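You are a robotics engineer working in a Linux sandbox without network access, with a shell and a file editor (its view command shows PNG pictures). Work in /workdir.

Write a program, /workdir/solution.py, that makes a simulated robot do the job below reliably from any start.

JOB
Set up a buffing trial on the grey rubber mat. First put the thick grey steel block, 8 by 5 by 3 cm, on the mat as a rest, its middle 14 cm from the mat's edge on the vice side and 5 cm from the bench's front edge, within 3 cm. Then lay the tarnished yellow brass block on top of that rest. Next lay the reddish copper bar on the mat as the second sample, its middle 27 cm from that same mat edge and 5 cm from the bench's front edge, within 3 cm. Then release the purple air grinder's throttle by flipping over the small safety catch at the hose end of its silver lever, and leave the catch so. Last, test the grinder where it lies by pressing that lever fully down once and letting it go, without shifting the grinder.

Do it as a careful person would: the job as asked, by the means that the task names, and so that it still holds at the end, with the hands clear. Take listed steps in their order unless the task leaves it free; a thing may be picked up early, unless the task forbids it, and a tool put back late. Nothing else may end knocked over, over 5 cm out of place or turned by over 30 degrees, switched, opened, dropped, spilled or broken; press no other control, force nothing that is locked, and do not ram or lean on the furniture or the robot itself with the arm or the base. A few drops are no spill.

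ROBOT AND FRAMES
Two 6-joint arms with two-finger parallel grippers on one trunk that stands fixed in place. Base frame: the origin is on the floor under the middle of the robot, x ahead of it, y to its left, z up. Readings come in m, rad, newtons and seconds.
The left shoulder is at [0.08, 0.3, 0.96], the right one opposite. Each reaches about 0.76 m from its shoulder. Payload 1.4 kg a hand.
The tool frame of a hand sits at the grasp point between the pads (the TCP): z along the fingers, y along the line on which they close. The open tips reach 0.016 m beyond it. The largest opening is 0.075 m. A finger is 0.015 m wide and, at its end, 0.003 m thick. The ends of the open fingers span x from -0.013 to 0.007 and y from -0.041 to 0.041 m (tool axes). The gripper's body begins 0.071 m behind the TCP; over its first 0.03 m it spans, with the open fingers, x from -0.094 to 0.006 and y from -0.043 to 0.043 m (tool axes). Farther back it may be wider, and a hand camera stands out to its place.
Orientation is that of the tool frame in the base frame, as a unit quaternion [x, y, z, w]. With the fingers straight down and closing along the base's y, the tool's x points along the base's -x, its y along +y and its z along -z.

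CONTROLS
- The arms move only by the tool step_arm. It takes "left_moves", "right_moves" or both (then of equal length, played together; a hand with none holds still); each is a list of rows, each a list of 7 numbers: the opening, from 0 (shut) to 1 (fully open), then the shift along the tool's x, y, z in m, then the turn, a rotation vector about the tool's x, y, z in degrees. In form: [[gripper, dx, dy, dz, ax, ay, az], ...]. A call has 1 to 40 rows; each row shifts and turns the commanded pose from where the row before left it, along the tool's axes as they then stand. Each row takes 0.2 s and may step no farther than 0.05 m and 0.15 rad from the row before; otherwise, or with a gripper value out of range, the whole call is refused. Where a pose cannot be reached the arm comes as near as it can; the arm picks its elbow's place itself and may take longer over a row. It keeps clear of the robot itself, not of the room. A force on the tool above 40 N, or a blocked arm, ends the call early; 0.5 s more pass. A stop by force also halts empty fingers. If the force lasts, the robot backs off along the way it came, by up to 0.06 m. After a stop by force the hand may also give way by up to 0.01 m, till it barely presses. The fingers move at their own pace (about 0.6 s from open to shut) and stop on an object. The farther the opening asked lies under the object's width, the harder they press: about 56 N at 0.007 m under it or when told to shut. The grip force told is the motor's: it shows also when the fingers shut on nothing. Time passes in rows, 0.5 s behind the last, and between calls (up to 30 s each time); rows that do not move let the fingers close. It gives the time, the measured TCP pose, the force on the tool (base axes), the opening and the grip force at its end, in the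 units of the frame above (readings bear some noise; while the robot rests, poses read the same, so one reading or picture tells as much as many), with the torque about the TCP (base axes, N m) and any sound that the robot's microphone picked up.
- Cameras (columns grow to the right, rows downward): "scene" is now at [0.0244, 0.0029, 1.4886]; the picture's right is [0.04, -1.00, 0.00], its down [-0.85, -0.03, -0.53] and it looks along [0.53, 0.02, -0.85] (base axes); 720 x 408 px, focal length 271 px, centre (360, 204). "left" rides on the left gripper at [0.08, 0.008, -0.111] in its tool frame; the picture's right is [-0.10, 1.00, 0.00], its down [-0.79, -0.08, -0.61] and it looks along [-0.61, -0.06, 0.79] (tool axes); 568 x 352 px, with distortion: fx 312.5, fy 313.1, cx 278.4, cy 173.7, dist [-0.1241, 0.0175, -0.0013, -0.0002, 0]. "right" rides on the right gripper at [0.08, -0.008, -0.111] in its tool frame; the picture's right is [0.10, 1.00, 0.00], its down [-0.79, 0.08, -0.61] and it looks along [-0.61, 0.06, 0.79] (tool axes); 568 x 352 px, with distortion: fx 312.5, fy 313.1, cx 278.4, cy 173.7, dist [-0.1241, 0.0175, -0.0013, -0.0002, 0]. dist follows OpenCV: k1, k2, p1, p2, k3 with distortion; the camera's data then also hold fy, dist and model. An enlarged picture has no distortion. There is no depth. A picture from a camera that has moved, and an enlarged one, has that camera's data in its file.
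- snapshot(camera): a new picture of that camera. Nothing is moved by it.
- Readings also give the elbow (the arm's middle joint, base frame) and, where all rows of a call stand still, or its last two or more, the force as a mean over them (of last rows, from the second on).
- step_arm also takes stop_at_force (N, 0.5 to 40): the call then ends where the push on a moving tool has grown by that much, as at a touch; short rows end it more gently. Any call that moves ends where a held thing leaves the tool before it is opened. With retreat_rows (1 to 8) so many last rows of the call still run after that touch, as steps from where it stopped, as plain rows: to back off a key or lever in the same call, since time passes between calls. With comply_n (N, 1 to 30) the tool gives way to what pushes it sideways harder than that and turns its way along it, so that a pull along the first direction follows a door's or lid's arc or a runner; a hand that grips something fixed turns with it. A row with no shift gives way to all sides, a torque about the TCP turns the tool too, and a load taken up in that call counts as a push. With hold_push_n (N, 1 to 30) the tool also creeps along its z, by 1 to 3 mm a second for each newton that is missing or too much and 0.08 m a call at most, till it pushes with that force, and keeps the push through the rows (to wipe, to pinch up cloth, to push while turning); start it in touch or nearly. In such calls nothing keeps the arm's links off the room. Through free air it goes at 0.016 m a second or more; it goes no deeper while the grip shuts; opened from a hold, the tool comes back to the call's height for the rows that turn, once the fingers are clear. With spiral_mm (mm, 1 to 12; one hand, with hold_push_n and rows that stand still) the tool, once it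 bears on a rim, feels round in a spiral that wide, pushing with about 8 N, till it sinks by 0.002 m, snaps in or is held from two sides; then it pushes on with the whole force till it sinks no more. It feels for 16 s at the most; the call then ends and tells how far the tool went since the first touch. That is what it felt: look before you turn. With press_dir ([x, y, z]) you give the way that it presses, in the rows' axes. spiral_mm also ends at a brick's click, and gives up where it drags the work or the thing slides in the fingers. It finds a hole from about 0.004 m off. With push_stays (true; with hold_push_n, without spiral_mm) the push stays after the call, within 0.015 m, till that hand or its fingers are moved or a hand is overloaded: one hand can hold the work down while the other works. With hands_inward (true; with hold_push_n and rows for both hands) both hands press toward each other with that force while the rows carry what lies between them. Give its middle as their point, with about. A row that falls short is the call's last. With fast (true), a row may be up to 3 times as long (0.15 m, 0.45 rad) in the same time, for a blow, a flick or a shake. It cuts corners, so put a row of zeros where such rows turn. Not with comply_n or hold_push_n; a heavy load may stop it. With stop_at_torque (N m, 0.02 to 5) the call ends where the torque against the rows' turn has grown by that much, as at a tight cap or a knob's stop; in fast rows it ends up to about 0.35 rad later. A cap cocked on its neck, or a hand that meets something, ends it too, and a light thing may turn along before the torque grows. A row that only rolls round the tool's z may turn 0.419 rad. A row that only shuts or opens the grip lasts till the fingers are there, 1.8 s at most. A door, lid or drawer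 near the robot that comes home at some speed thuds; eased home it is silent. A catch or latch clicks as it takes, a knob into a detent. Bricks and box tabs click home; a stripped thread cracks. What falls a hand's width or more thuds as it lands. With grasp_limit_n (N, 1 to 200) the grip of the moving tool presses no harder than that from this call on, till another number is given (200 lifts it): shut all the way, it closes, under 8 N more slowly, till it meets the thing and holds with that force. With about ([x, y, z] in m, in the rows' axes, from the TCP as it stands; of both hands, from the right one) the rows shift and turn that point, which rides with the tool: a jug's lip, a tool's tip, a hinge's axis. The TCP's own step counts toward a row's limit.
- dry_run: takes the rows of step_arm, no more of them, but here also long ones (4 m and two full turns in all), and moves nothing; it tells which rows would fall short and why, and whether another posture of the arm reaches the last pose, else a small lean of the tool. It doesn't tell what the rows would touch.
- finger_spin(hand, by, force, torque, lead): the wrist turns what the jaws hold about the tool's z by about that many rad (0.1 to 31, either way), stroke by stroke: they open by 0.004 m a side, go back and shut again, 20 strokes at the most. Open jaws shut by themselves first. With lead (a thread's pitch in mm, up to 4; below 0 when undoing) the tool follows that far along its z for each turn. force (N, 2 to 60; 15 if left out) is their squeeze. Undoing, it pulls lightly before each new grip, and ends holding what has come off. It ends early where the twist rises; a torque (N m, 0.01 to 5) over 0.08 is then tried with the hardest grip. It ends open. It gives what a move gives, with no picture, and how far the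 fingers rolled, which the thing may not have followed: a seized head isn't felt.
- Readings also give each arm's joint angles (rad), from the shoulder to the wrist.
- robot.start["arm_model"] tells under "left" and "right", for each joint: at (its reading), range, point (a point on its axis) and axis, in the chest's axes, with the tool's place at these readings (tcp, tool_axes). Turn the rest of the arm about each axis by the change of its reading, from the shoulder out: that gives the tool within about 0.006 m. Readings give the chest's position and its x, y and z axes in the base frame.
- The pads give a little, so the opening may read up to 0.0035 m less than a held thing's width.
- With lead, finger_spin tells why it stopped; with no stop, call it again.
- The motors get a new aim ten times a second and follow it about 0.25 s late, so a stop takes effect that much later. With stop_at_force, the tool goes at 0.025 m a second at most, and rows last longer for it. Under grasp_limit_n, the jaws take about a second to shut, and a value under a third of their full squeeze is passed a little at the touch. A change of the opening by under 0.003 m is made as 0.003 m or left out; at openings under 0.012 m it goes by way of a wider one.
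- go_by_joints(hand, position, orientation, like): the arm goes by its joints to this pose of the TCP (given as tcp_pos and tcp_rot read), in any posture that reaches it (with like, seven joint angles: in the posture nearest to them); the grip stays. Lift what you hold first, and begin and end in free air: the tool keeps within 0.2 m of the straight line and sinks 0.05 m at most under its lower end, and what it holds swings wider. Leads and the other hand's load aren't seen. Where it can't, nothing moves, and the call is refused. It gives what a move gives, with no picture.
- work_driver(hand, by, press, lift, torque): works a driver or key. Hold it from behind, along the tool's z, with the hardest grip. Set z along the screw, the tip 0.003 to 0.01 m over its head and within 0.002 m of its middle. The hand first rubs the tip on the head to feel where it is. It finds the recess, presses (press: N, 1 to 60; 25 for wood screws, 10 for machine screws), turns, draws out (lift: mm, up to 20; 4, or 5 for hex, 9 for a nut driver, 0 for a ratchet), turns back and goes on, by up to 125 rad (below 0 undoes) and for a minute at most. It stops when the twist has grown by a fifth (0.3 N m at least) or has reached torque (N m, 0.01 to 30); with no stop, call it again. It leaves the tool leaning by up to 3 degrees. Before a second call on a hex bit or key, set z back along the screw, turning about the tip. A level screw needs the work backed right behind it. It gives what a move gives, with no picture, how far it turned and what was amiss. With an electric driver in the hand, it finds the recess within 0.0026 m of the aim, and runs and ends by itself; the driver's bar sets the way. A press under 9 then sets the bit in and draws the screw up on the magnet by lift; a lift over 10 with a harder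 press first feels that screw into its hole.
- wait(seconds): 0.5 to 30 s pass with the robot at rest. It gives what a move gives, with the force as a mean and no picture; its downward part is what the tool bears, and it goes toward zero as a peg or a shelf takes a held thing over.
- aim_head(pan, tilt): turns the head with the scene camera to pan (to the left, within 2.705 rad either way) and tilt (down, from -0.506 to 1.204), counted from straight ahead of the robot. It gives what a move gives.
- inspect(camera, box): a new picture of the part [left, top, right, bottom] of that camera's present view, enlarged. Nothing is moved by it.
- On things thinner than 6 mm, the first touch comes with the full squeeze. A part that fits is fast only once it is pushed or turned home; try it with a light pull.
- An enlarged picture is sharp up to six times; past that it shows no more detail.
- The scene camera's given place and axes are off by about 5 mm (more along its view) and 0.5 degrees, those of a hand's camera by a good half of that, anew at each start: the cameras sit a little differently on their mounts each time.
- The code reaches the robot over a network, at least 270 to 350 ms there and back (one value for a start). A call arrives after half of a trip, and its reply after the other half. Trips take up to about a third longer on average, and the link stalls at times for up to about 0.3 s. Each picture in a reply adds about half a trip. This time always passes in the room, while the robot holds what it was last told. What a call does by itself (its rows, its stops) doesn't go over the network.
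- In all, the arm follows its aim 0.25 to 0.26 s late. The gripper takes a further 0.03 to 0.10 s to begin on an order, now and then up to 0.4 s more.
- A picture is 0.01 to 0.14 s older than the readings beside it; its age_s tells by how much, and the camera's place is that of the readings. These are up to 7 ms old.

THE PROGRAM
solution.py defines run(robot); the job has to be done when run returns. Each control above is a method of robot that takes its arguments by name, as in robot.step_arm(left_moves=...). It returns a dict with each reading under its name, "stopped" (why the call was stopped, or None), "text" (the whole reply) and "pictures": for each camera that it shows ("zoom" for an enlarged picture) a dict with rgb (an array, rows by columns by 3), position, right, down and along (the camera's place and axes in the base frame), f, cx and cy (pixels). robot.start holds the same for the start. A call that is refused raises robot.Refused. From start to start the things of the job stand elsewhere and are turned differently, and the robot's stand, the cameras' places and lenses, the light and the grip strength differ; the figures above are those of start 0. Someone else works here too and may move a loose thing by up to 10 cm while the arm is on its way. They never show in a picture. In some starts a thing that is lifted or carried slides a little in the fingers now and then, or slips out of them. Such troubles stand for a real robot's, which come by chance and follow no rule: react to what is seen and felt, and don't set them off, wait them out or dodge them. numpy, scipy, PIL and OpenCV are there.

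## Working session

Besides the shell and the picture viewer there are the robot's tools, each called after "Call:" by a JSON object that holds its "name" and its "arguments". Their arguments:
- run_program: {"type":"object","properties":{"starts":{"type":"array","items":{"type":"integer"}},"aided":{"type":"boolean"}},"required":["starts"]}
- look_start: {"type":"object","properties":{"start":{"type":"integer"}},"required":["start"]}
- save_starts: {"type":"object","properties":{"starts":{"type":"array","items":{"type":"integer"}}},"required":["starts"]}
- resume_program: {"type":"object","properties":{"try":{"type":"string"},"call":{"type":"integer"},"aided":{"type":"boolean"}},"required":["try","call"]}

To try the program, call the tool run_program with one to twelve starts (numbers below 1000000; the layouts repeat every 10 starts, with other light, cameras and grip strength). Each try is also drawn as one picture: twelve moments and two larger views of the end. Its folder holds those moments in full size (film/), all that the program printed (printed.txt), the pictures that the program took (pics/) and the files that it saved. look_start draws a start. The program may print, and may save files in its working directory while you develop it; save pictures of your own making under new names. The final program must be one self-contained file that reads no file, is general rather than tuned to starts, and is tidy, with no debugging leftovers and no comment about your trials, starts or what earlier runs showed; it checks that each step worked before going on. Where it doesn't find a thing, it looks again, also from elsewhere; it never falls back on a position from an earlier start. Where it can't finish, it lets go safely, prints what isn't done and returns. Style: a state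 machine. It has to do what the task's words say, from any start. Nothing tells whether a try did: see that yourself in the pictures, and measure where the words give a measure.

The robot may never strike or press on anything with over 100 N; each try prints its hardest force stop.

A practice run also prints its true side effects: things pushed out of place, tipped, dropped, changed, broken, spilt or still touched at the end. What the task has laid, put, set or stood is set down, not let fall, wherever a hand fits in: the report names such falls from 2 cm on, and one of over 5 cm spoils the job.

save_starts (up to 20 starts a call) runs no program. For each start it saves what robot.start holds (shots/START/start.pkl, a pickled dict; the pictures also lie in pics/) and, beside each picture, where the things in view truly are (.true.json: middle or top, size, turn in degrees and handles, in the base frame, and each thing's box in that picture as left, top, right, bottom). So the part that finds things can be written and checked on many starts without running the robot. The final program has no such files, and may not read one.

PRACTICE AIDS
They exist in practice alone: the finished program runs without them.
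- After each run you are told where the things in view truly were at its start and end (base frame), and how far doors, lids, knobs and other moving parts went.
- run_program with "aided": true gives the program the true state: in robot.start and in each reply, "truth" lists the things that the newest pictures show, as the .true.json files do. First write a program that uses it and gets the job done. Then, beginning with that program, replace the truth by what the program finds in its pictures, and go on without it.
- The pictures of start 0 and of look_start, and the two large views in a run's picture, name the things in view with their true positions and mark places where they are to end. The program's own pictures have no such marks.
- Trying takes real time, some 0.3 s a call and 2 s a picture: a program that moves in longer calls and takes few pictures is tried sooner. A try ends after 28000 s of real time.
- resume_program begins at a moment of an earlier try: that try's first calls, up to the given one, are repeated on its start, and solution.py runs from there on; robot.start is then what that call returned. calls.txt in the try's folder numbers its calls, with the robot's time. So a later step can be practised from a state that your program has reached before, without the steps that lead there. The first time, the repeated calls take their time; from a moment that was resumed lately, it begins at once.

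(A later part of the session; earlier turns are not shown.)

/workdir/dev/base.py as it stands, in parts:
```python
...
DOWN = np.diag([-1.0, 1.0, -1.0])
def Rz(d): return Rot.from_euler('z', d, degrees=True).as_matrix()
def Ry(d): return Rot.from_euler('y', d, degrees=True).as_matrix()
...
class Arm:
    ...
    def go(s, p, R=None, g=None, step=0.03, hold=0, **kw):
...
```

View /tmp/a.png

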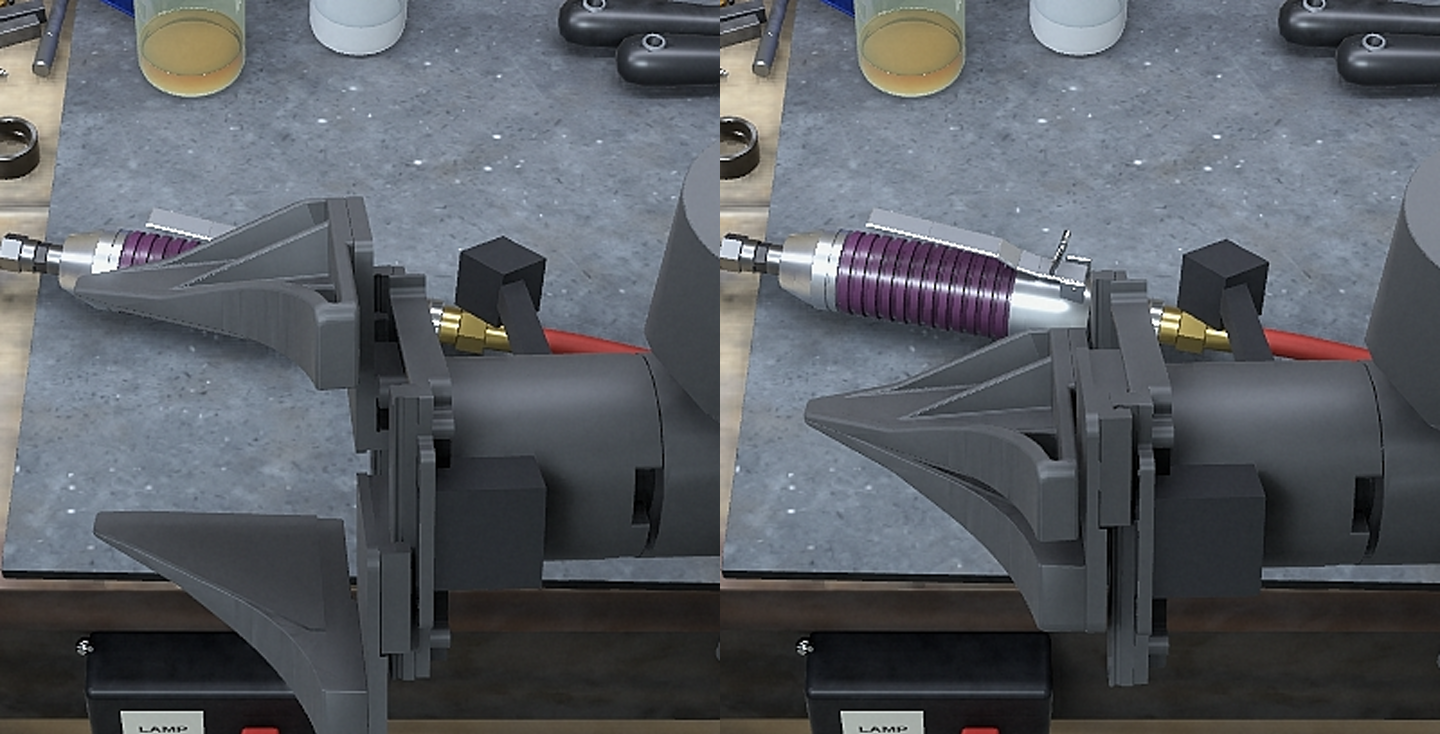

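```bash
cd /workdir; cat > dev/util.py <<'EOF'
def proj(pic, P):
    d = np.array(P)-pic['position']
    return np.array([pic['cx']+pic['f']*(d@pic['right'])/(d@pic['along']), pic['cy']+pic['f']*(d@pic['down'])/(d@pic['along'])])
LOG=[]
def keep(tag, r):
    LOG.append((tag, r)); return r
def zoom(robot, pic, P, h, tag):
    u,v = proj(pic,P)
    u=np.clip(u,h,720-h); v=np.clip(v,h*0.567,408-h*0.567)
    return keep(tag,robot.inspect(camera='scene', box=[int(u-h),int(v-h*0.567),int(u+h),int(v+h*0.567)]))
def thing(r,name):
    return [t for t in r['truth'] if t['name']==name and 'centre' in t][0]
def aim(yaw,tilt): return Rz(yaw)@Ry(-tilt)@DOWN
EOF
cat dev/base.py dev/kin.py dev/util.py > solution.py; cat >> solution.py <<'EOF'
def run(robot):
    L, R = Arm(robot,'left'), Arm(robot,'right')
    keep('start', robot.start)
    R.go([0.3,-0.35,1.0], aim(0,15))
    r = robot.aim_head(pan=0.1, tilt=0.8)
    pic = keep('scene',robot.snapshot(camera='scene'))['pictures']['scene']
    zoom(robot,pic,[0.50,0.338,0.96],90,'vice')
    zoom(robot,pic,[0.60,0.15,0.88],70,'blocks')
    zoom(robot,pic,[0.62,0.0,0.88],120,'wide')
    zoom(robot,pic,[0.62,-0.12,0.88],60,'grinder')
    def shots(A,tag):
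        keep(tag+'r',A.r)
        keep(tag,robot.snapshot(camera=A.side))
        keep(tag+'z',robot.inspect(camera=A.side,box=[0,0,568,352]))
    L.go([0.24,0.2,1.03], aim(-20,10))
    L.go([0.47,0.12,1.0], aim(-20,30)); shots(L,'L1')
    L.go([0.52,0.12,0.96], aim(0,35)); shots(L,'L2')
    L.go([0.56,0.218,0.96], aim(0,30)); shots(L,'L3')
    zoom(robot,pic,[0.55,0.28,0.96],90,'vice2')
    L.go([0.61,0.12,0.96], aim(-25,42)); shots(L,'L4')
    L.go([0.35,0.15,1.05], aim(-25,30))
    R.go([0.56,-0.2,1.0], aim(28,35)); shots(R,'R1')
    R.go([0.63,-0.16,0.975], aim(28,45)); shots(R,'R2')
    zoom(robot,pic,[0.62,-0.12,0.93],60,'grinder2')
    R.go([0.63,-0.16,0.975], aim(50,50),g=0,hold=3); shots(R,'R3')
    keep('R3zz',robot.inspect(camera='right',box=[190,40,370,152]))
    zoom(robot,pic,[0.62,-0.12,0.93],60,'grinder3')
    pickle.dump(LOG, open('log.pkl','wb'))
EOF
```

```text
(no output)
```

Call:
{"name": "run_program", "arguments": {"starts": [5], "aided": true}}

```text
start 5: the program ran to its end; ended at 33 s after 34 calls; force stops 0; side effects: none; picture: runs/005_start5/film.png
truly, at the start (base frame, m): rough steel block middle [0.54, 0.121, 0.895], turned -142.0 degrees; rubber bench mat top [0.575, -0.26, 0.888], turned -90.0 degrees; tarnished brass block middle [0.645, 0.107, 0.89], turned -25.0 degrees; tarnished copper bar middle [0.578, 0.218, 0.888], turned 0.0 degrees; throttle safety catch middle [0.643, -0.137, 0.948], turned to -0.0 degrees (shut 0.0, open 65.0); throttle lever middle [0.651, -0.099, 0.942], turned to -0.0 degrees (shut 0.0, open 10.0); vice handle middle [0.374, 0.338, 0.933], turned to -39.4 degrees (shut 0.0, open 360.0); vice tommy bar middle [0.371, 0.38, 0.882], slid to -0.0 (shut 0.0, open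 0.132); lamp power switch middle [0.479, -0.1, 0.767], turned to 14.0 degrees (shut -14.0, open 14.0); air hose coupler middle [0.63, -0.197, 0.908], turned -12.0 degrees; coupler locking sleeve middle [0.634, -0.176, 0.908], slid to -0.0 (shut 0.0, open 0.005); vice jaw middle [0.468, 0.338, 0.955], slid to -0.0004 (shut -0.036, open 0.07); aluminium workpiece middle [0.48, 0.335, 1.023], turned -90.0 degrees; rubber bench mat middle [0.731, -0.344, 0.884], turned -91.0 degrees; air die grinder middle [0.652, -0.093, 0.912], turned -12.0 degrees; grinder spindle middle [0.681, 0.036, 0.909], turned to 0.0 degrees (shut 0.0, open 360.0)
truly, at the end (base frame, m): rough steel block middle [0.54, 0.121, 0.895], turned -142.0 degrees; rubber bench mat top [0.575, -0.26, 0.888], turned -90.0 degrees; tarnished brass block middle [0.645, 0.107, 0.89], turned -25.0 degrees; tarnished copper bar middle [0.578, 0.218, 0.888], turned 0.0 degrees; throttle safety catch middle [0.643, -0.137, 0.948], turned to -0.0 degrees (shut 0.0, open 65.0); throttle lever middle [0.651, -0.099, 0.942], turned to -0.0 degrees (shut 0.0, open 10.0); coupler locking sleeve middle [0.634, -0.176, 0.908], slid to -0.0 (shut 0.0, open 0.005); air hose coupler middle [0.63, -0.197, 0.908], turned -12.0 degrees; air die grinder middle [0.652, -0.093, 0.912], turned -12.0 degrees; grinder spindle middle [0.681, 0.036, 0.909], turned to 0.0 degrees (shut 0.0, open 360.0); vice handle middle [0.374, 0.338, 0.933], turned to -39.4 degrees (shut 0.0, open 360.0); aluminium workpiece middle [0.48, 0.335, 1.023], turned -90.0 degrees; rubber bench mat middle [0.731, -0.344, 0.884], turned -91.0 degrees; fine buffing disc middle [0.685, 0.057, 0.909], turned -12.0 degrees; cutting oil bottle middle [0.843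, -0.062, 0.953], turned -90.0 degrees; oil bottle nozzle cap middle [0.843, -0.062, 1.03], turned -90.0 degrees
truly, parts that move: throttle safety catch turns from 0 (shut) to 65 (open) degrees: -0 at the start, -0 to -0 on the way, -0 at the end; throttle lever turns from 0 (shut) to 10 (open) degrees: -0 at the start, -0 to -0 on the way, -0 at the end; vice handle turns from 0 (shut) to 360 (open) degrees: -39.4 at the start, -39.4 to -39.4 on the way, -39.4 at the end; vice tommy bar slides from 0 (shut) to 132 (open) mm: -0 at the start, -0 to -0 on the way, -0 at the end; lamp power switch turns from -14 (shut) to 14 (open) degrees: 14 at the start, 14 to 14 on the way, 14 at the end; coupler locking sleeve slides from 0 (shut) to 5 (open) mm: -0 at the start, -0 to -0 on the way, -0 at the end; vice jaw slides from -36 (shut) to 70 (open) mm: -0.4 at the start, -0.4 to -0.4 on the way, -0.4 at the end; grinder spindle turns from 0 (shut) to 360 (open) degrees: 0 at the start, 0 to 0 on the way, 0 at the end
right cmd [ 0.3  -0.35  1.  ] err [2.9 0.4 2.9] rot [-0.33 -0.06 -0.16] F [1.6, 1.1, 0.5] w 0.075 None t 1.9
left cmd [0.24 0.2  1.03] err [-0.4  1.9 -1.2] rot [ 0.15  0.65 -0.24] F [-1.4, 3.0, -3.4] w 0.075 None t 8.2
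left cmd [0.47 0.12 1.  ] err [-2.5 -3.1 -2.1] rot [-0.26  0.25 -0.24] F [-7.8, 2.9, -4.1] w 0.075 None t 10.8
left cmd [0.52 0.12 0.96] err [-2.  -0.9 -0.1] rot [-0.01  0.2  -0.36] F [-9.4, 3.8, -3.0] w 0.075 None t 13.2
left cmd [0.56  0.218 0.96 ] err [-1.8 -4.2  3.3] rot [-0.52 -0.49 -0.26] F [-3.5, 0.0, -2.6] w 0.075 None t 15.6
left cmd [0.61 0.12 0.96] err [-1.8  3.2  2.3] rot [0.09 0.29 0.78] F [-10.7, 3.8, -2.6] w 0.075 None t 18.8
left cmd [0.35 0.15 1.05] err [ 4.  -2.2  1.6] rot [-0.14 -0.04 -0.4 ] F [4.7, -1.3, 2.5] w 0.075 None t 22.4
right cmd [ 0.56 -0.2   1.  ] err [-1.1 -3.9  2.6] rot [-0.05 -0.35 -0.64] F [-0.9, -0.1, 0.4] w 0.075 None t 25.4
right cmd [ 0.63  -0.16   0.975] err [-2.9 -2.4  1.5] rot [-0.53  0.04 -0.14] F [-10.2, -2.6, -2.4] w 0.075 None t 27.7
right cmd [ 0.63  -0.16   0.975] err [0.3 1.8 3.7] rot [-0.16 -0.67 -0.38] F [-7.2, 0.5, -2.4] w 0.0 None t 31.2
```

```bash
cd /workdir; cat > dev/show.py <<'EOF'
import sys,pickle
from PIL import Image
import numpy as np
d=dict(pickle.load(open(sys.argv[1]+'/log.pkl','rb'))); cols=int(sys.argv[2])
ims=[]
for k in sys.argv[3:]:
    flip=k.endswith('~'); k=k.rstrip('~')
    a=list(d[k]['pictures'].values())[0]['rgb']
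    ims.append(Image.fromarray(a[::-1,::-1] if flip else a))
w=max(i.width for i in ims); h=max(i.height for i in ims)
M=Image.new('RGB',(w*cols,h*((len(ims)+cols-1)//cols)))
for k,i in enumerate(ims): M.paste(i,((k%cols)*w,(k//cols)*h))
M.save('/tmp/a.png')
EOF
python3 dev/show.py runs/005_start5 3 L1~ L2~ L3~ L4~ R1~ R2~ R3~ R3zz~ R2z~; cp /tmp/a.png /tmp/b.png;  python3 dev/show.py runs/005_start5 2 vice vice2 grinder2 grinder3
```

```text
(no output)
```

View /tmp/b.png

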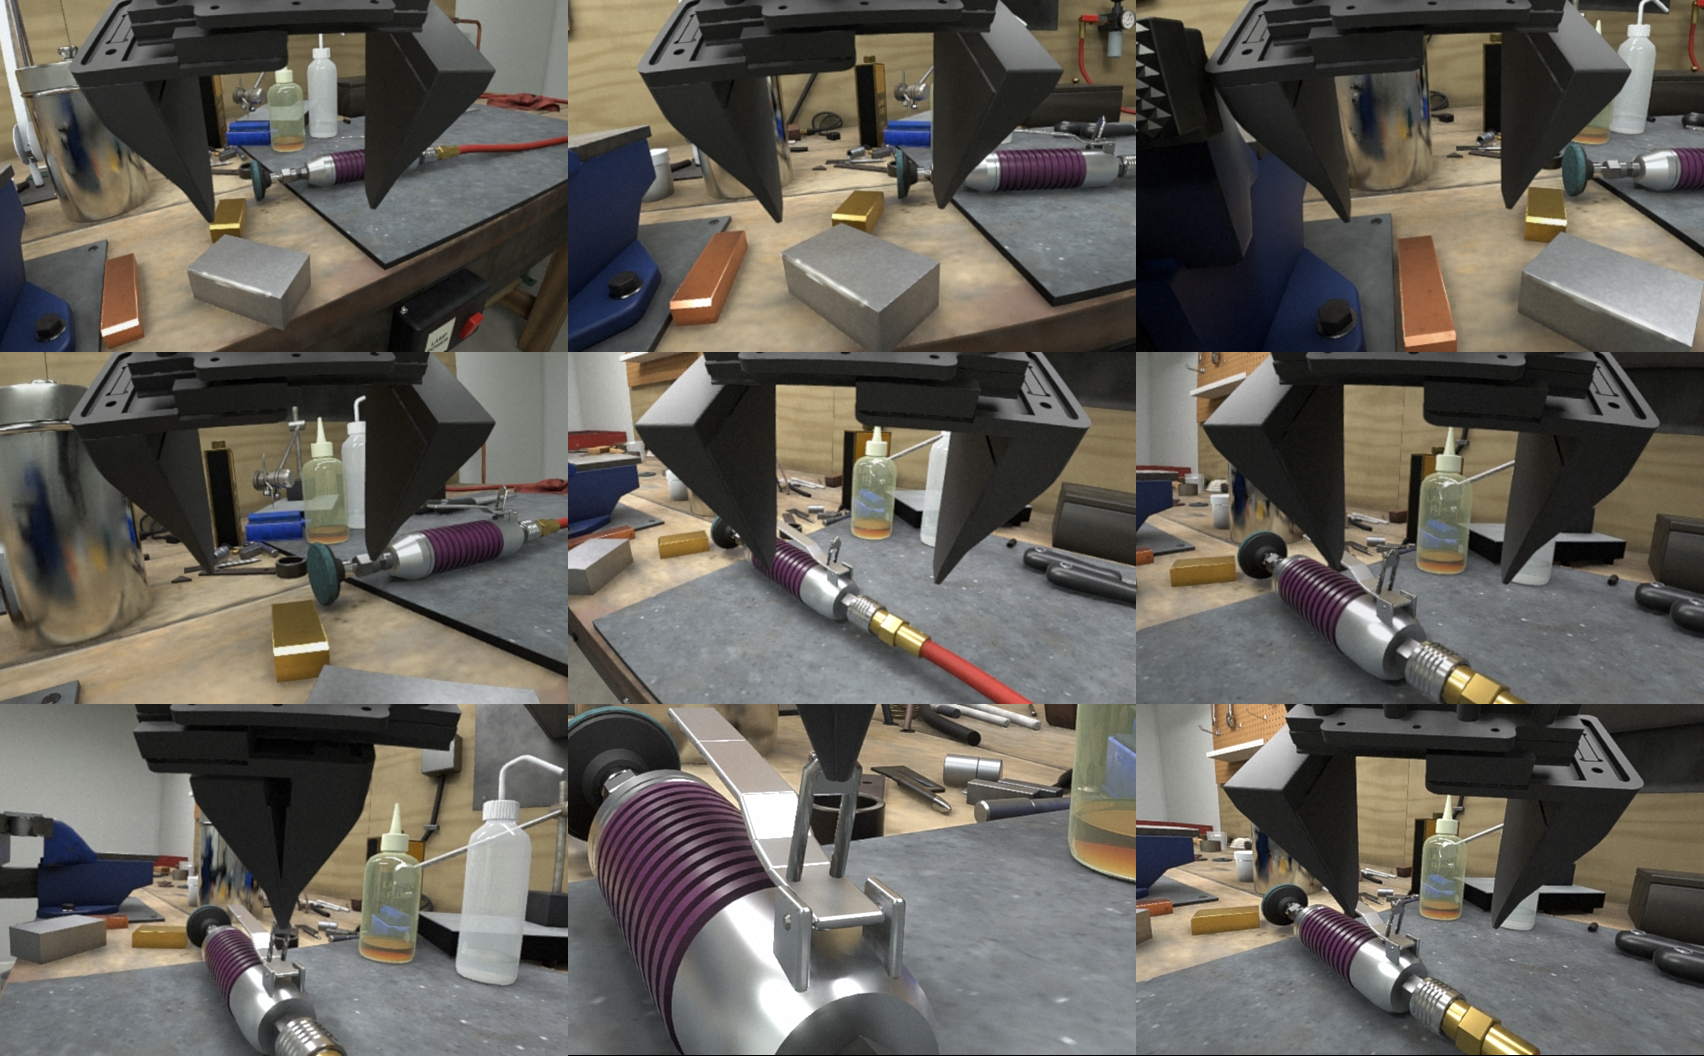

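View /tmp/a.png

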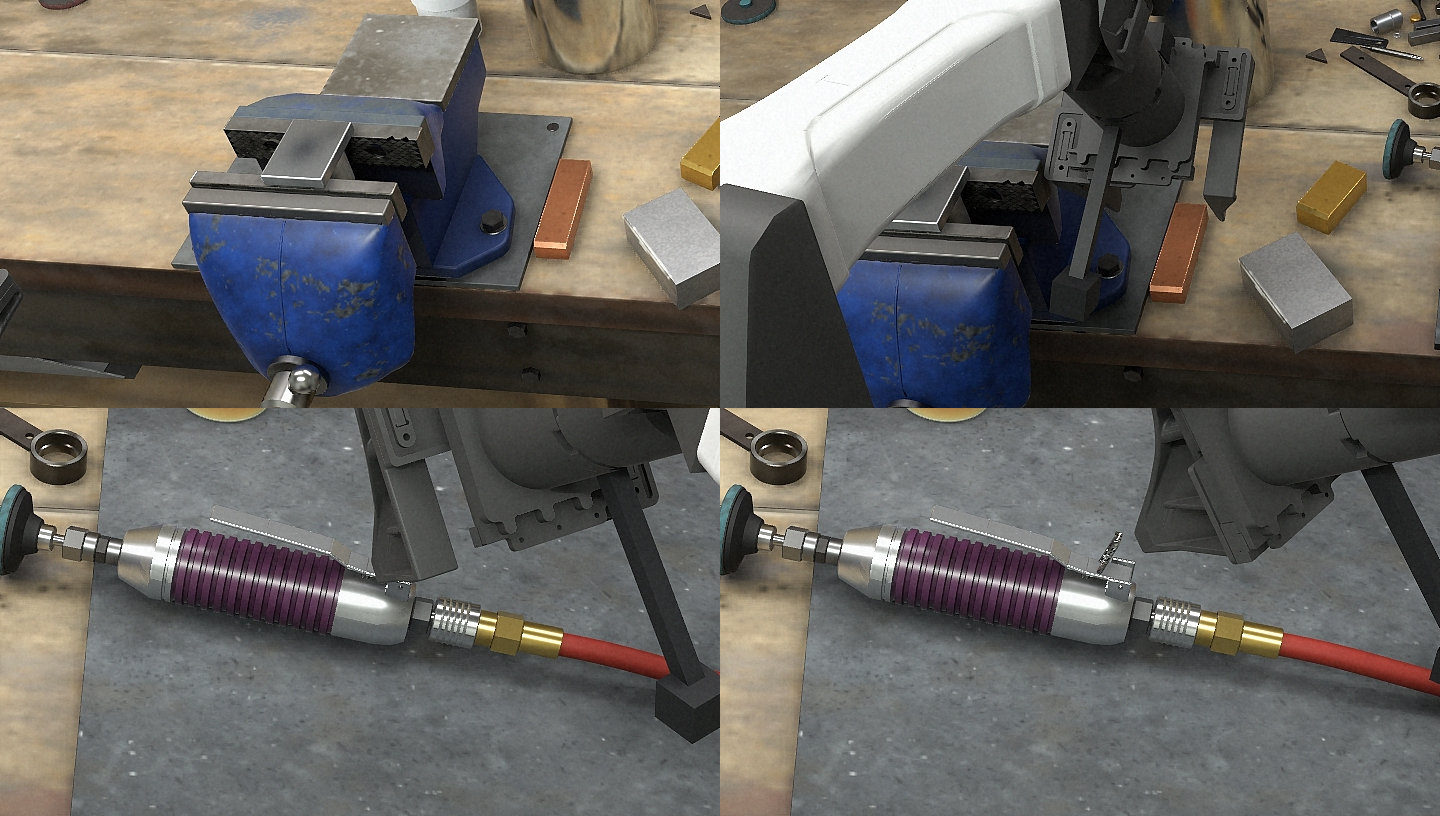

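```bash
cd /workdir; cat dev/base.py dev/util.py > /tmp/t.py; cat >> /tmp/t.py <<'EOF'
from scipy.optimize import least_squares
d=dict(pickle.load(open('runs/005_start5/log.pkl','rb')))
pic=dict(d['vice']['pictures']['zoom'])
def ray(pic,uv): return pic['along']+pic['right']*(uv[0]-pic['cx'])/pic['f']+pic['down']*(uv[1]-pic['cy'])/pic['f']
def plane(pic,uv,axis,val):
    r=ray(pic,uv); return pic['position']+r*(val-pic['position'][axis])/r[axis]
# offset of this camera, from the copper bar's top
c=np.mean([plane(pic,uv,2,0.896) for uv in [(562,160),(592,161),(568,246),(535,244)]],0); print('copper',c)
pic['position']=pic['position']+np.array([0.578,0.218,0.896])-c
for n,uv in dict(plateFR=(521,287),plateBR=(573,117),plateFL=(172,264)).items(): print(n,plane(pic,uv,2,0.885))
def sym(a,b):
    f=lambda p: np.r_[proj(pic,[p[0],0.338+p[1],p[2]])-a, proj(pic,[p[0],0.338-p[1],p[2]])-b]
    r=least_squares(f,[0.5,0.05,1.0]); return r.x, r.fun.round(1)
for n,(a,b) in dict(fixjaw_top_front=((224,130),(419,137)),fixjaw_top_back=((236,108),(432,118)),movjaw_back=((197,171),(398,182)),movjaw_front=((185,208),(392,222)),anvil_front=((322,92),(442,102)),anvil_back=((365,15),(482,17)),work_front=((262,176),(325,180))).items(): print(n,*sym(a,b))
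for n,uv in dict(jawlow=(444,195),movR=(414,265),movRlow=(412,355)).items(): print(n,plane(pic,uv,1,0.338-0.075),plane(pic,uv,1,0.338-0.065))
for n,uv in dict(fl1=(511,195),fl2=(508,245),fl3=(478,152),fl4=(455,265),bolt=(492,218)).items(): print(n,plane(pic,uv,2,0.9))
for n,uv in dict(can=(590,72),).items(): print(n,plane(pic,uv,2,0.88))
pic=d['grinder']['pictures']['zoom']
from PIL import Image
im=pic['rgb']; print(pic['cx'],pic['cy'],pic['f'])
Image.fromarray(cv2.resize(im[60:260,0:560],None,fx=2.8,fy=2.8,interpolation=cv2.INTER_CUBIC)).save('/tmp/a.png')
EOF
python3 /tmp/t.py
```

```text
copper [0.5762 0.2234 0.896 ]
plateFR [0.5007 0.2338 0.885 ]
plateBR [0.684  0.2376 0.885 ]
plateFL [0.4962 0.4994 0.885 ]
fixjaw_top_front [0.4981 0.0643 1.0339] [ 0.2 -3.4 -0.2  3.4]
fixjaw_top_back [0.5182 0.0661 1.0331] [ 0.1 -1.8 -0.1  1.8]
movjaw_back [0.4602 0.0639 1.0335] [ 0.1 -1.9 -0.1  1.9]
movjaw_front [0.4382 0.0652 1.0226] [ 0.1 -0.9 -0.1  0.9]
anvil_front [0.5782 0.0445 0.9935] [-0.1  0.9  0.1 -0.9]
anvil_back [0.6708 0.0466 0.9952] [ 0.2 -2.7 -0.2  2.6]
work_front [0.4568 0.0199 1.0356] [ 0.  -0.3 -0.   0.3]
jawlow [0.4882 0.263  0.9947] [0.5055 0.273  0.975 ]
movR [0.4292 0.263  0.9947] [0.4442 0.273  0.9751]
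movRlow [0.3933 0.263  0.9503] [0.4069 0.273  0.929 ]
fl1 [0.5767 0.2595 0.9   ]
fl2 [0.527  0.2482 0.9   ]
fl3 [0.6203 0.2987 0.9   ]
fl4 [0.5046 0.2815 0.9   ]
bolt [0.552  0.2675 0.9   ]
can [0.749  0.2379 0.88  ]
12.0 150.0 1596.5
```

View /tmp/a.png

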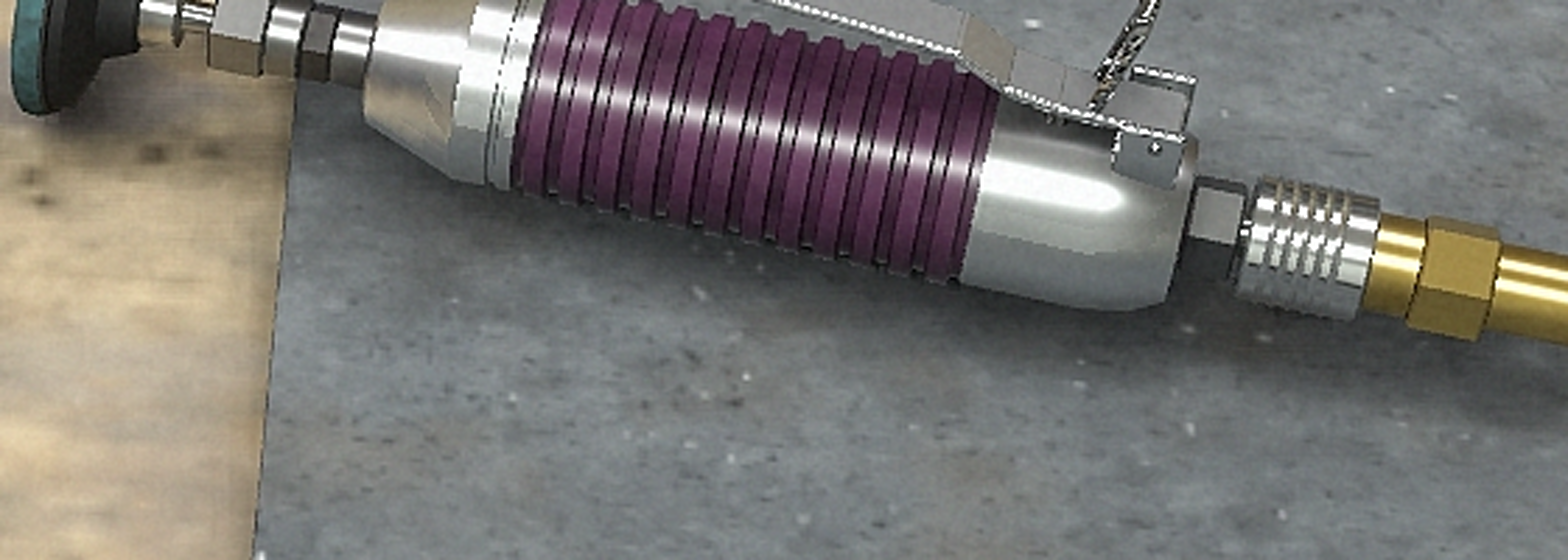

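```bash
mkdir -p /workdir/src && cd /workdir && cat > src/a_head.py <<'EOF'
"""Sets up a buffing trial: steel rest, brass block, copper bar, safety catch, throttle test.

The head camera finds the things on the bench. Before each contact, the hand's own camera is
matched to them, which tells how far the hand truly is from its readings.
"""
import itertools
from dataclasses import dataclass, field, replace

import cv2
import numpy as np
from scipy import ndimage
from scipy.optimize import least_squares
from scipy.sparse.csgraph import dijkstra
from scipy.spatial.transform import Rotation

BENCH_Z = 0.88
MAT_Z = BENCH_Z + 0.008
UP = np.array([0.0, 0.0, 1.0])
SIZES = {"steel": (0.08, 0.05, 0.03), "brass": (0.06, 0.03, 0.02), "copper": (0.09, 0.025, 0.016)}


# ---------------------------------------------------------------- geometry

def turn(vector):
    """Rotation matrix of a rotation vector (rad); a stack of vectors gives a stack."""
    return Rotation.from_rotvec(vector).as_matrix()


def turn_vector(matrix):
    return Rotation.from_matrix(matrix).as_rotvec()


def yawed(angle):
    return turn(np.multiply.outer(angle, UP))


def unit(vector):
    return vector / np.linalg.norm(vector, axis=-1, keepdims=True)


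def wrap(angle, period=2 * np.pi):
    return (angle + period / 2) % period - period / 2


@dataclass
class Pose:
    """A place and its axes (the columns of R)."""
    p: np.ndarray
    R: np.ndarray

    def __matmul__(self, other):
        return Pose(self.p + self.R @ other.p, self.R @ other.R)

    def inverse(self):
        return Pose(-self.R.T @ self.p, self.R.T)

    def to_world(self, points):
        return np.asarray(points) @ self.R.T + self.p

    def to_local(self, points):
        return (np.asarray(points) - self.p) @ self.R

    def moved(self, shift):
        return Pose(self.p + shift, self.R)

    def nudged(self, step, about):
        """Shifted by step[:3] and turned by step[3:] about a point, in the world's axes."""
        spin = cv2.Rodrigues(np.asarray(step[3:], float))[0]
        return Pose(about + spin @ (self.p - about) + step[:3], spin @ self.R)

    @property
    def yaw(self):
        return np.arctan2(self.R[1, 0], self.R[0, 0])


@dataclass
class Box:
    pose: Pose
    size: np.ndarray

    SIGNS = np.array(list(itertools.product((-1, 1), repeat=3)))

    @property
    def top(self):
        return self.pose.p[2] + self.size[2] / 2

    @property
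    def bottom(self):
        return self.pose.p[2] - self.size[2] / 2

    def corners(self):
        return self.pose.to_world(self.SIGNS * self.size / 2)

    def distance(self, points):
        over = np.abs(self.pose.to_local(points)) - self.size / 2
        return np.linalg.norm(np.maximum(over, 0), axis=-1) + np.minimum(over.max(axis=-1), 0)

    def edges(self, eye):
        """The edges seen from eye, and for each how far it can be trusted."""
        half = self.size / 2
        local_eye = self.pose.to_local(eye)
        found, weights = [], []
        for along in range(3):
            a, b = (along + 1) % 3, (along + 2) % 3
            for sa, sb in itertools.product((-1, 1), repeat=2):
                facing = int(sa * local_eye[a] > half[a]) + int(sb * local_eye[b] > half[b])
                if facing:
                    ends = np.zeros((2, 3))
                    ends[:, along] = -0.88 * half[along], 0.88 * half[along]
                    ends[:, a], ends[:, b] = sa * (half[a] - 0.0004), sb * (half[b] - 0.0004)
                    found.append(self.pose.to_world(ends))
                    weights.append(1.0 if facing == 1 else 0.35)
        return np.array(found), np.array(weights)

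EOF
cat > src/b_view.py <<'EOF'

# ---------------------------------------------------------------- pictures

class View:
    """A picture without distortion and the place of its camera."""

    def __init__(self, picture):
        self.rgb = np.asarray(picture["rgb"])
        self.f = picture["f"]
        self.centre = np.array([picture["cx"], picture["cy"]]) - 0.5
        axes = np.column_stack([picture[key] for key in ("right", "down", "along")])
        self.pose = Pose(np.array(picture["position"], float), Rotation.from_matrix(axes).as_matrix())
        self.shape = np.array(self.rgb.shape[1::-1])
        self.hidden = np.zeros(self.rgb.shape[:2], np.float32)
        logs = np.log(cv2.GaussianBlur(self.rgb.astype(np.float32), (0, 0), 0.9) + 12)
        red, green, blue = np.moveaxis(logs, 2, 0)
        self.tones = np.dstack([(red + 2 * green + blue) / 4, red - green, green - blue])
        weighted = self.tones * np.float32([1, 2.5, 2])
        self.slopes = np.dstack([cv2.Sobel(weighted, -1, 1, 0), cv2.Sobel(weighted, -1, 0, 1)]) / 8

    def project(self, points, pose=None):
        local = (pose or self.pose).to_local(points)
        return self.centre + self.f * local[..., :2] / np.maximum(local[..., 2:], 1e-3)

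    def rays(self, pixels):
        flat = (np.asarray(pixels, float) - self.centre) / self.f
        return np.concatenate([flat, np.ones(flat.shape[:-1] + (1,))], axis=-1) @ self.pose.R.T

    def on_level(self, pixels, z):
        rays = self.rays(pixels)
        return self.pose.p + rays * (z - self.pose.p[2]) / rays[..., 2:]

    def shows(self, pixels, border=2):
        inside = ((pixels > border) & (pixels < self.shape - 1 - border)).all(axis=-1)
        return inside & (sample(self.hidden, pixels) < 0.5)

    def hide(self, points, grow=3):
        """Marks the outline of a convex body as telling nothing about what lies behind."""
        hull = cv2.convexHull(np.clip(self.project(points), -5000, 5000).astype(np.int32))
        cv2.fillConvexPoly(self.hidden, hull, 1.0)
        if grow:
            cv2.polylines(self.hidden, [hull], True, 1.0, 2 * grow)

    def slope_across(self, pixels, normals):
        slopes = sample(self.slopes, pixels)
        return slopes[..., :3] * normals[..., :1] + slopes[..., 3:] * normals[..., 1:]


def sample(image, pixels):
    """The image's values at any array of pixel places."""
    flat = np.asarray(pixels, np.float32).reshape(-1, 2)
    count = len(flat)
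    grid = np.resize(flat, (-(-count // 1024), 1024, 2)) if count > 1024 else flat[None]
    layers = [image] if image.ndim == 2 or image.shape[2] <= 4 else [image[..., :3], image[..., 3:]]
    values = np.dstack([cv2.remap(layer, grid, None, cv2.INTER_LINEAR, borderMode=cv2.BORDER_REPLICATE)
                        for layer in layers])
    return values.reshape(-1, values.shape[2])[:count].reshape(np.shape(pixels)[:-1] + image.shape[2:])


def firmness(slope):
    """0 for no edge, near 1 for a clear one."""
    strength = (slope ** 2).sum(axis=-1)
    return strength / (strength + 0.03 ** 2)


def trace_edge(view, ends, reach):
    """Seeks the straight edge near a line of pixels: two points on it, as shares of the line and
    pixels, its normal and its firmness; None if too little of the line is in view."""
    length = np.linalg.norm(ends[1] - ends[0])
    if not 5 < length < 5000:
        return None
    shares = np.linspace(0, 1, int(np.clip(length / 2, 8, 60)))
    normal = (ends[1] - ends[0])[::-1] * (-1, 1) / length
    points = ends[0] + shares[:, None] * (ends[1] - ends[0])
    seen = view.shows(points)
    if seen.sum() < 6:
        return None
    shares, points = shares[seen], points[seen]
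    offsets = np.arange(-2 * reach, 2 * reach + 1) / 2
    slopes = view.slope_across(points[:, None] + offsets[:, None] * normal, normal)
    first, last = np.meshgrid(*[np.arange(len(offsets))] * 2, indexing="ij")
    blend = (shares - shares[0]) / (shares[-1] - shares[0])
    index = np.rint(first[..., None] * (1 - blend) + last[..., None] * blend).astype(int)
    along = slopes[np.arange(len(points)), index]
    parts = np.stack([part.mean(axis=2) for part in np.array_split(along, 3, axis=2)], axis=2)
    size = np.sqrt(np.linalg.norm(parts, axis=-1)).mean(axis=-1)
    size *= 1 - 0.15 * (offsets[first] ** 2 + offsets[last] ** 2) / reach ** 2
    size[np.abs(offsets[first] - offsets[last]) > 1 + 0.15 * length * (shares[-1] - shares[0])] = 0
    i, j = np.unravel_index(size.argmax(), size.shape)
    found = np.array([points[0] + offsets[i] * normal, points[-1] + offsets[j] * normal])
    cover = min(1.0, length * (shares[-1] - shares[0]) / 40)
    return shares[[0, -1]], found, normal, firmness(parts[i, j]).mean() * np.sqrt(cover)


def fit_edges(view, lines, weights, camera_at, spread, start, reaches):
    """Finds the parameters for which the camera pose camera_at(parameters) lays the 3D lines on
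    the picture's edges; spread is how far each may be expected to lie from zero."""
    state = np.array(start, float)
    for reach in reaches:
        pose = camera_at(state)
        points, pixels, normals, trust = [], [], [], []
        for line, weight in zip(lines, weights):
            traced = trace_edge(view, view.project(line, pose), reach)
            if traced:
                shares, found, normal, firm = traced
                depth = pose.to_local(line)[:, 2]
                shares = shares / depth[1] / (shares / depth[1] + (1 - shares) / depth[0])
                points += list(line[0] + shares[:, None] * (line[1] - line[0]))
                pixels += list(found)
                normals += [normal] * 2
                trust += [weight * firm] * 2
        if not points:
            break
        points, pixels, normals, trust = map(np.array, (points, pixels, normals, trust))
        soft = max(0.8, reach / 3)

        def misses(scaled):
            off = ((view.project(points, camera_at(scaled * spread)) - pixels) * normals).sum(axis=1)
            off = np.sign(off) * soft * np.sqrt(np.log1p((off / soft) ** 2))
            return np.r_[off * trust / 0.6, scaled]

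        state = least_squares(misses, state / spread, method="lm", max_nfev=120).x * spread
    return state


def edge_support(view, lines, weights, pose=None):
    """How firmly the picture shows these lines (0 to 1), and which share of them is in view."""
    firm = seen = whole = 0.0
    for ends, weight in zip(view.project(lines, pose), weights):
        length = np.linalg.norm(ends[1] - ends[0])
        points = np.linspace(ends[0], ends[1], 12)
        normal = (ends[1] - ends[0])[::-1] * (-1, 1) / max(length, 1e-6)
        slopes = view.slope_across(points + np.array([-1, 0, 1])[:, None, None] * normal, normal)
        shown = view.shows(points).reshape(3, 4).all(axis=1)
        best = firmness(slopes.reshape(3, 3, 4, 3).mean(axis=2)).max(axis=0)
        firm += weight * length * (best * shown).mean()
        seen += weight * length * shown.mean()
        whole += weight * length
    return firm / max(seen, 1e-6), seen / max(whole, 1e-6)

EOF
cat > dev/draw.py <<'EOF'
import pickle, json, time, sys
from PIL import Image
np.set_printoptions(precision=4, suppress=True, linewidth=200)
def draw(view, lines, pose=None, col=(0,255,0), im=None, k=2):
    if im is None: im=cv2.resize(view.rgb,None,fx=k,fy=k,interpolation=cv2.INTER_CUBIC)
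    for e in view.project(np.array(lines),pose):
        e=((e+0.5)*k-0.5)*16
        if np.abs(e).max()<1e6: cv2.line(im,tuple(e[0].astype(int)),tuple(e[1].astype(int)),col,1,cv2.LINE_AA,4)
    return im
def sheet(ims,cols,path='/tmp/a.png'):
    w=max(i.shape[1] for i in ims); h=max(i.shape[0] for i in ims)
    M=np.zeros((h*((len(ims)+cols-1)//cols),w*cols,3),np.uint8)
    for k,i in enumerate(ims): M[(k//cols)*h:(k//cols)*h+i.shape[0],(k%cols)*w:(k%cols)*w+i.shape[1]]=i
    Image.fromarray(M).save(path)
NAMES={'steel':'rough steel block','brass':'tarnished brass block','copper':'tarnished copper bar'}
def true_box(truth,name):
    t=[t for t in truth if t['name']==NAMES[name]]
    if not t: return None
    t=t[0]
    return Box(Pose(np.array(t['centre']),yawed(np.radians(t['yaw']))),np.array(t['size']))
EOF
cat src/a_head.py src/b_view.py dev/draw.py > /tmp/t.py; cat >> /tmp/t.py <<'EOF'
d=dict(pickle.load(open('runs/005_start5/log.pkl','rb')))
B={n:true_box(d['start']['truth'],n) for n in NAMES}
ims=[]
for tag,names in [('L1',['steel','brass','copper']),('L1',['steel']),('L1',['copper']),('L2',['steel','brass','copper']),('L2',['steel']),('L2',['copper']),('L2',['brass']),('L3',['copper','steel','brass']),('L3',['copper']),('L4',['brass']),('R1',['steel','brass']),('R3',['steel','brass'])]:
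    v=View(d[tag+'z']['pictures']['zoom']); side='left' if tag[0]=='L' else 'right'
    tcp=np.array(d[tag+'r'][side+'_tcp_pos'])
    E=[B[n].edges(v.pose.p) for n in names]; lines=np.concatenate([e[0] for e in E]); w=np.concatenate([e[1] for e in E])
    cam=lambda s: v.pose.nudged(s,tcp)
    spread=np.array([.008]*3+[.06]*3)
    best=None; t=time.time()
    rng=np.random.default_rng(0)
    c=[(edge_support(v,lines,w,cam(s))[0],i,s) for i,s in enumerate(rng.normal(size=(1500,6))*spread*0.7)]
    c.sort(reverse=True)
    for _,_,s in c[:8]:
        s=fit_edges(v,lines,w,cam,spread,s,[8,5,3,2,2])
        q=edge_support(v,lines,w,cam(s))
        if best is None or q[0]>best[0][0]: best=(q,s)
    q,s=best
    print(tag,names,np.round(q,2),'e mm',(s[:3]*1000).round(1),'E deg',np.degrees(s[3:]).round(1), v.f, round(time.time()-t,1))
    if len(names)>1 and tag[0]=='L' or tag=='L4':
        im=draw(v,lines,col=(255,0,0),k=1.4); ims.append(draw(v,lines,cam(s),im=im,k=1.4)[::-1,::-1])
sheet(ims,2)
EOF
python3 /tmp/t.py
```

```text
L1 ['steel', 'brass', 'copper'] [0.93 1.  ] e mm [-1.5  0.6 -0.8] E deg [ 1.3 -0.1 -1.4] 262.7 83.6
L1 ['steel'] [0.92 1.  ] e mm [ 1.  -0.5  0.2] E deg [ 2.   1.1 -1.8] 262.7 29.6
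L1 ['copper'] [0.98 1.  ] e mm [-0.6  4.3 -7.5] E deg [ 0.7 -1.9 -2. ] 262.7 31.5
L2 ['steel', 'brass', 'copper'] [0.91 1.  ] e mm [-2.9  0.3 -0.9] E deg [ 1.3  0.  -1.3] 262.7 91.4
L2 ['steel'] [0.91 1.  ] e mm [-1.2 -0.2 -1. ] E deg [ 1.7  1.1 -1.5] 262.7 26.5
L2 ['copper'] [0.97 1.  ] e mm [-1.7  4.4 -2.1] E deg [-0.  -0.9 -1.9] 262.7 27.1
L2 ['brass'] [0.79 1.  ] e mm [-3.9  0.7 -2.2] E deg [ 0.2 -0.4 -1. ] 262.7 27.1
L3 ['copper', 'steel', 'brass'] [0.93 0.85] e mm [-3.4 -0.7 -0.1] E deg [ 1.3 -0.  -1.3] 262.7 72.8
L3 ['copper'] [0.95 1.  ] e mm [-2.4 -0.8 -2.6] E deg [ 1.5 -0.6 -1.6] 262.7 23.5
L4 ['brass'] [0.94 1.  ] e mm [-2.8  5.2  3.2] E deg [ 2.   1.8 -0.5] 262.7 24.2
R1 ['steel', 'brass'] [0.97 0.84] e mm [-2.3  2.2 -1.1] E deg [-1.4  1.8 -0.9] 262.7 58.2
R3 ['steel', 'brass'] [0.96 1.  ] e mm [-3.7  4.9 -0.4] E deg [-1.5  2.2 -1. ] 262.7 58.6
```

View /tmp/a.png

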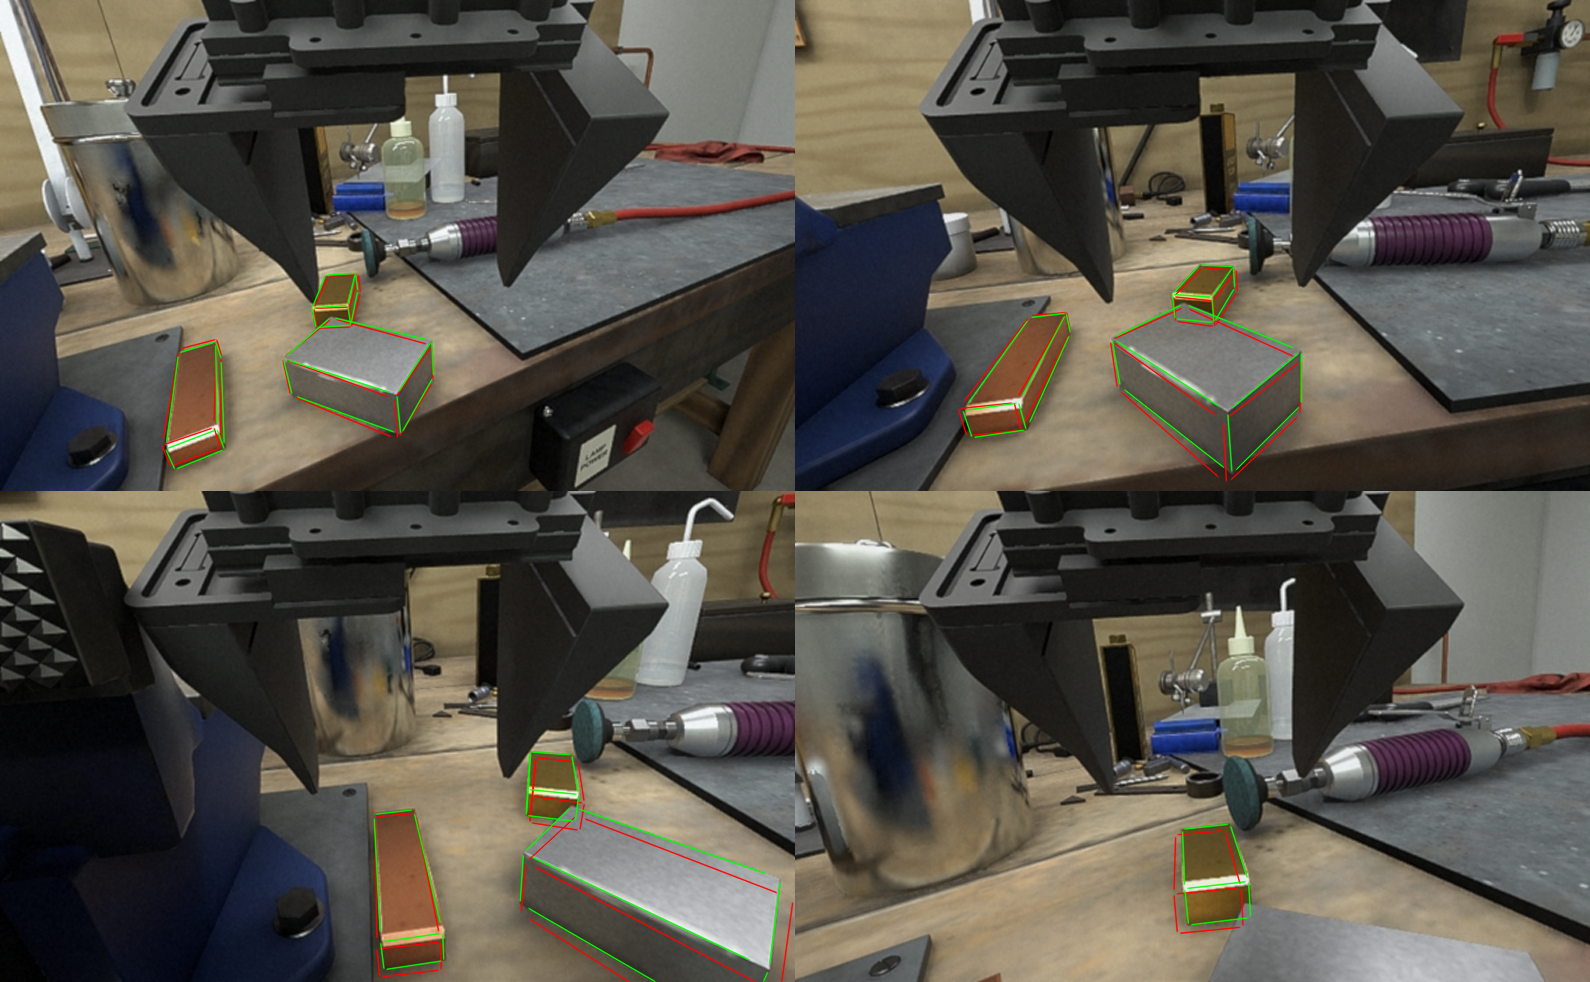

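```bash
cd /workdir && python3 - <<'EOF'
s=open('src/b_view.py').read()
s=s.replace("self.slopes = np.dstack([cv2.Sobel(weighted, -1, 1, 0), cv2.Sobel(weighted, -1, 0, 1)]) / 8","self.slopes = cv2.Sobel(weighted, -1, 1, 0) / 8, cv2.Sobel(weighted, -1, 0, 1) / 8")
s=s.replace("""        slopes = sample(self.slopes, pixels)
        return slopes[..., :3] * normals[..., :1] + slopes[..., 3:] * normals[..., 1:]""","""        return sum(sample(self.slopes[k], pixels) * normals[..., k, None] for k in range(2))""")
s=s.replace("""    layers = [image] if image.ndim == 2 or image.shape[2] <= 4 else [image[..., :3], image[..., 3:]]
    values = np.dstack([cv2.remap(layer, grid, None, cv2.INTER_LINEAR, borderMode=cv2.BORDER_REPLICATE)
                        for layer in layers])
    return values.reshape(-1, values.shape[2])[:count].reshape(np.shape(pixels)[:-1] + image.shape[2:])""","""    values = cv2.remap(image, grid, None, cv2.INTER_LINEAR, borderMode=cv2.BORDER_REPLICATE)
    return values.reshape((-1,) + image.shape[2:])[:count].reshape(np.shape(pixels)[:-1] + image.shape[2:])""")
open('src/b_view.py','w').write(s)
EOF
cat src/a_head.py src/b_view.py dev/draw.py > /tmp/t.py; cat >> /tmp/t.py <<'EOF'
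ims=[]
for side in ['right','left']:
  acc=[]
  for k in range(20):
    s=pickle.load(open(f'shots/{k}/start.pkl','rb'))
    p=s['pictures'][side]
    T=Pose(np.array(s[side+'_tcp_pos']),Rotation.from_quat(s[side+'_tcp_rot']).as_matrix())
    K=np.array([[p['f'],0,p['cx']-.5],[0,p['fy'],p['cy']-.5],[0,0,1]])
    v=View(p); c=T.inverse()@v.pose
    if k<4: print(side,k,p['f'],p['cx'],p['cy'],c.p,c.R[:,2],s[side+'_width'])
    und=cv2.undistort(p['rgb'],K,p['dist'])
    v=View(dict(p,rgb=und)); v.pose=c
    # orthographic map on the plane of the fingers' near faces
    Y,Z=np.meshgrid(np.arange(-0.075,0.075,0.00025),np.arange(-0.075,0.025,0.00025))
    P=np.stack([np.full_like(Y,0.006),Y,Z],-1)
    im=sample(und,v.project(P)); acc.append(im)
  m=np.mean(acc,0).astype(np.uint8)
  for im in [m,acc[0]]:
    im=np.clip(im*1.6,0,255).astype(np.uint8)
    for y in np.arange(-0.07,0.071,0.01): cv2.line(im,(int(round((y+0.075)/0.00025)),0),(int(round((y+0.075)/0.00025)),400),(255,255,0) if abs(y)<1e-6 else (0,120,0),1)
    for z in np.arange(-0.07,0.021,0.01): cv2.line(im,(0,int(round((z+0.075)/0.00025))),(600,int(round((z+0.075)/0.00025))),(255,255,0) if abs(z)<1e-6 else (0,120,0),1)
    ims.append(im)
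sheet(ims,2)
EOF
python3 /tmp/t.py
```

```text
right 0 312.5 278.4 173.7 [ 0.0812 -0.0072 -0.1109] [-0.6101  0.0589  0.7901] 0.075
right 1 312.5 278.4 173.7 [ 0.0787 -0.0087 -0.1107] [-0.609   0.0591  0.791 ] 0.075
right 2 312.5 278.4 173.7 [ 0.0785 -0.0082 -0.1109] [-0.6081  0.0602  0.7915] 0.075
right 3 312.5 278.4 173.7 [ 0.08   -0.0062 -0.1108] [-0.6085  0.0622  0.7911] 0.0749
left 0 312.5 278.4 173.7 [ 0.08    0.0084 -0.1115] [-0.6084 -0.0604  0.7914] 0.075
left 1 312.5 278.4 173.7 [ 0.08    0.0072 -0.1117] [-0.6093 -0.0607  0.7906] 0.075
left 2 312.5 278.4 173.7 [ 0.0798  0.0071 -0.1116] [-0.6083 -0.0595  0.7915] 0.075
left 3 312.5 278.4 173.7 [ 0.0792  0.0083 -0.1114] [-0.6093 -0.0594  0.7907] 0.0749
```

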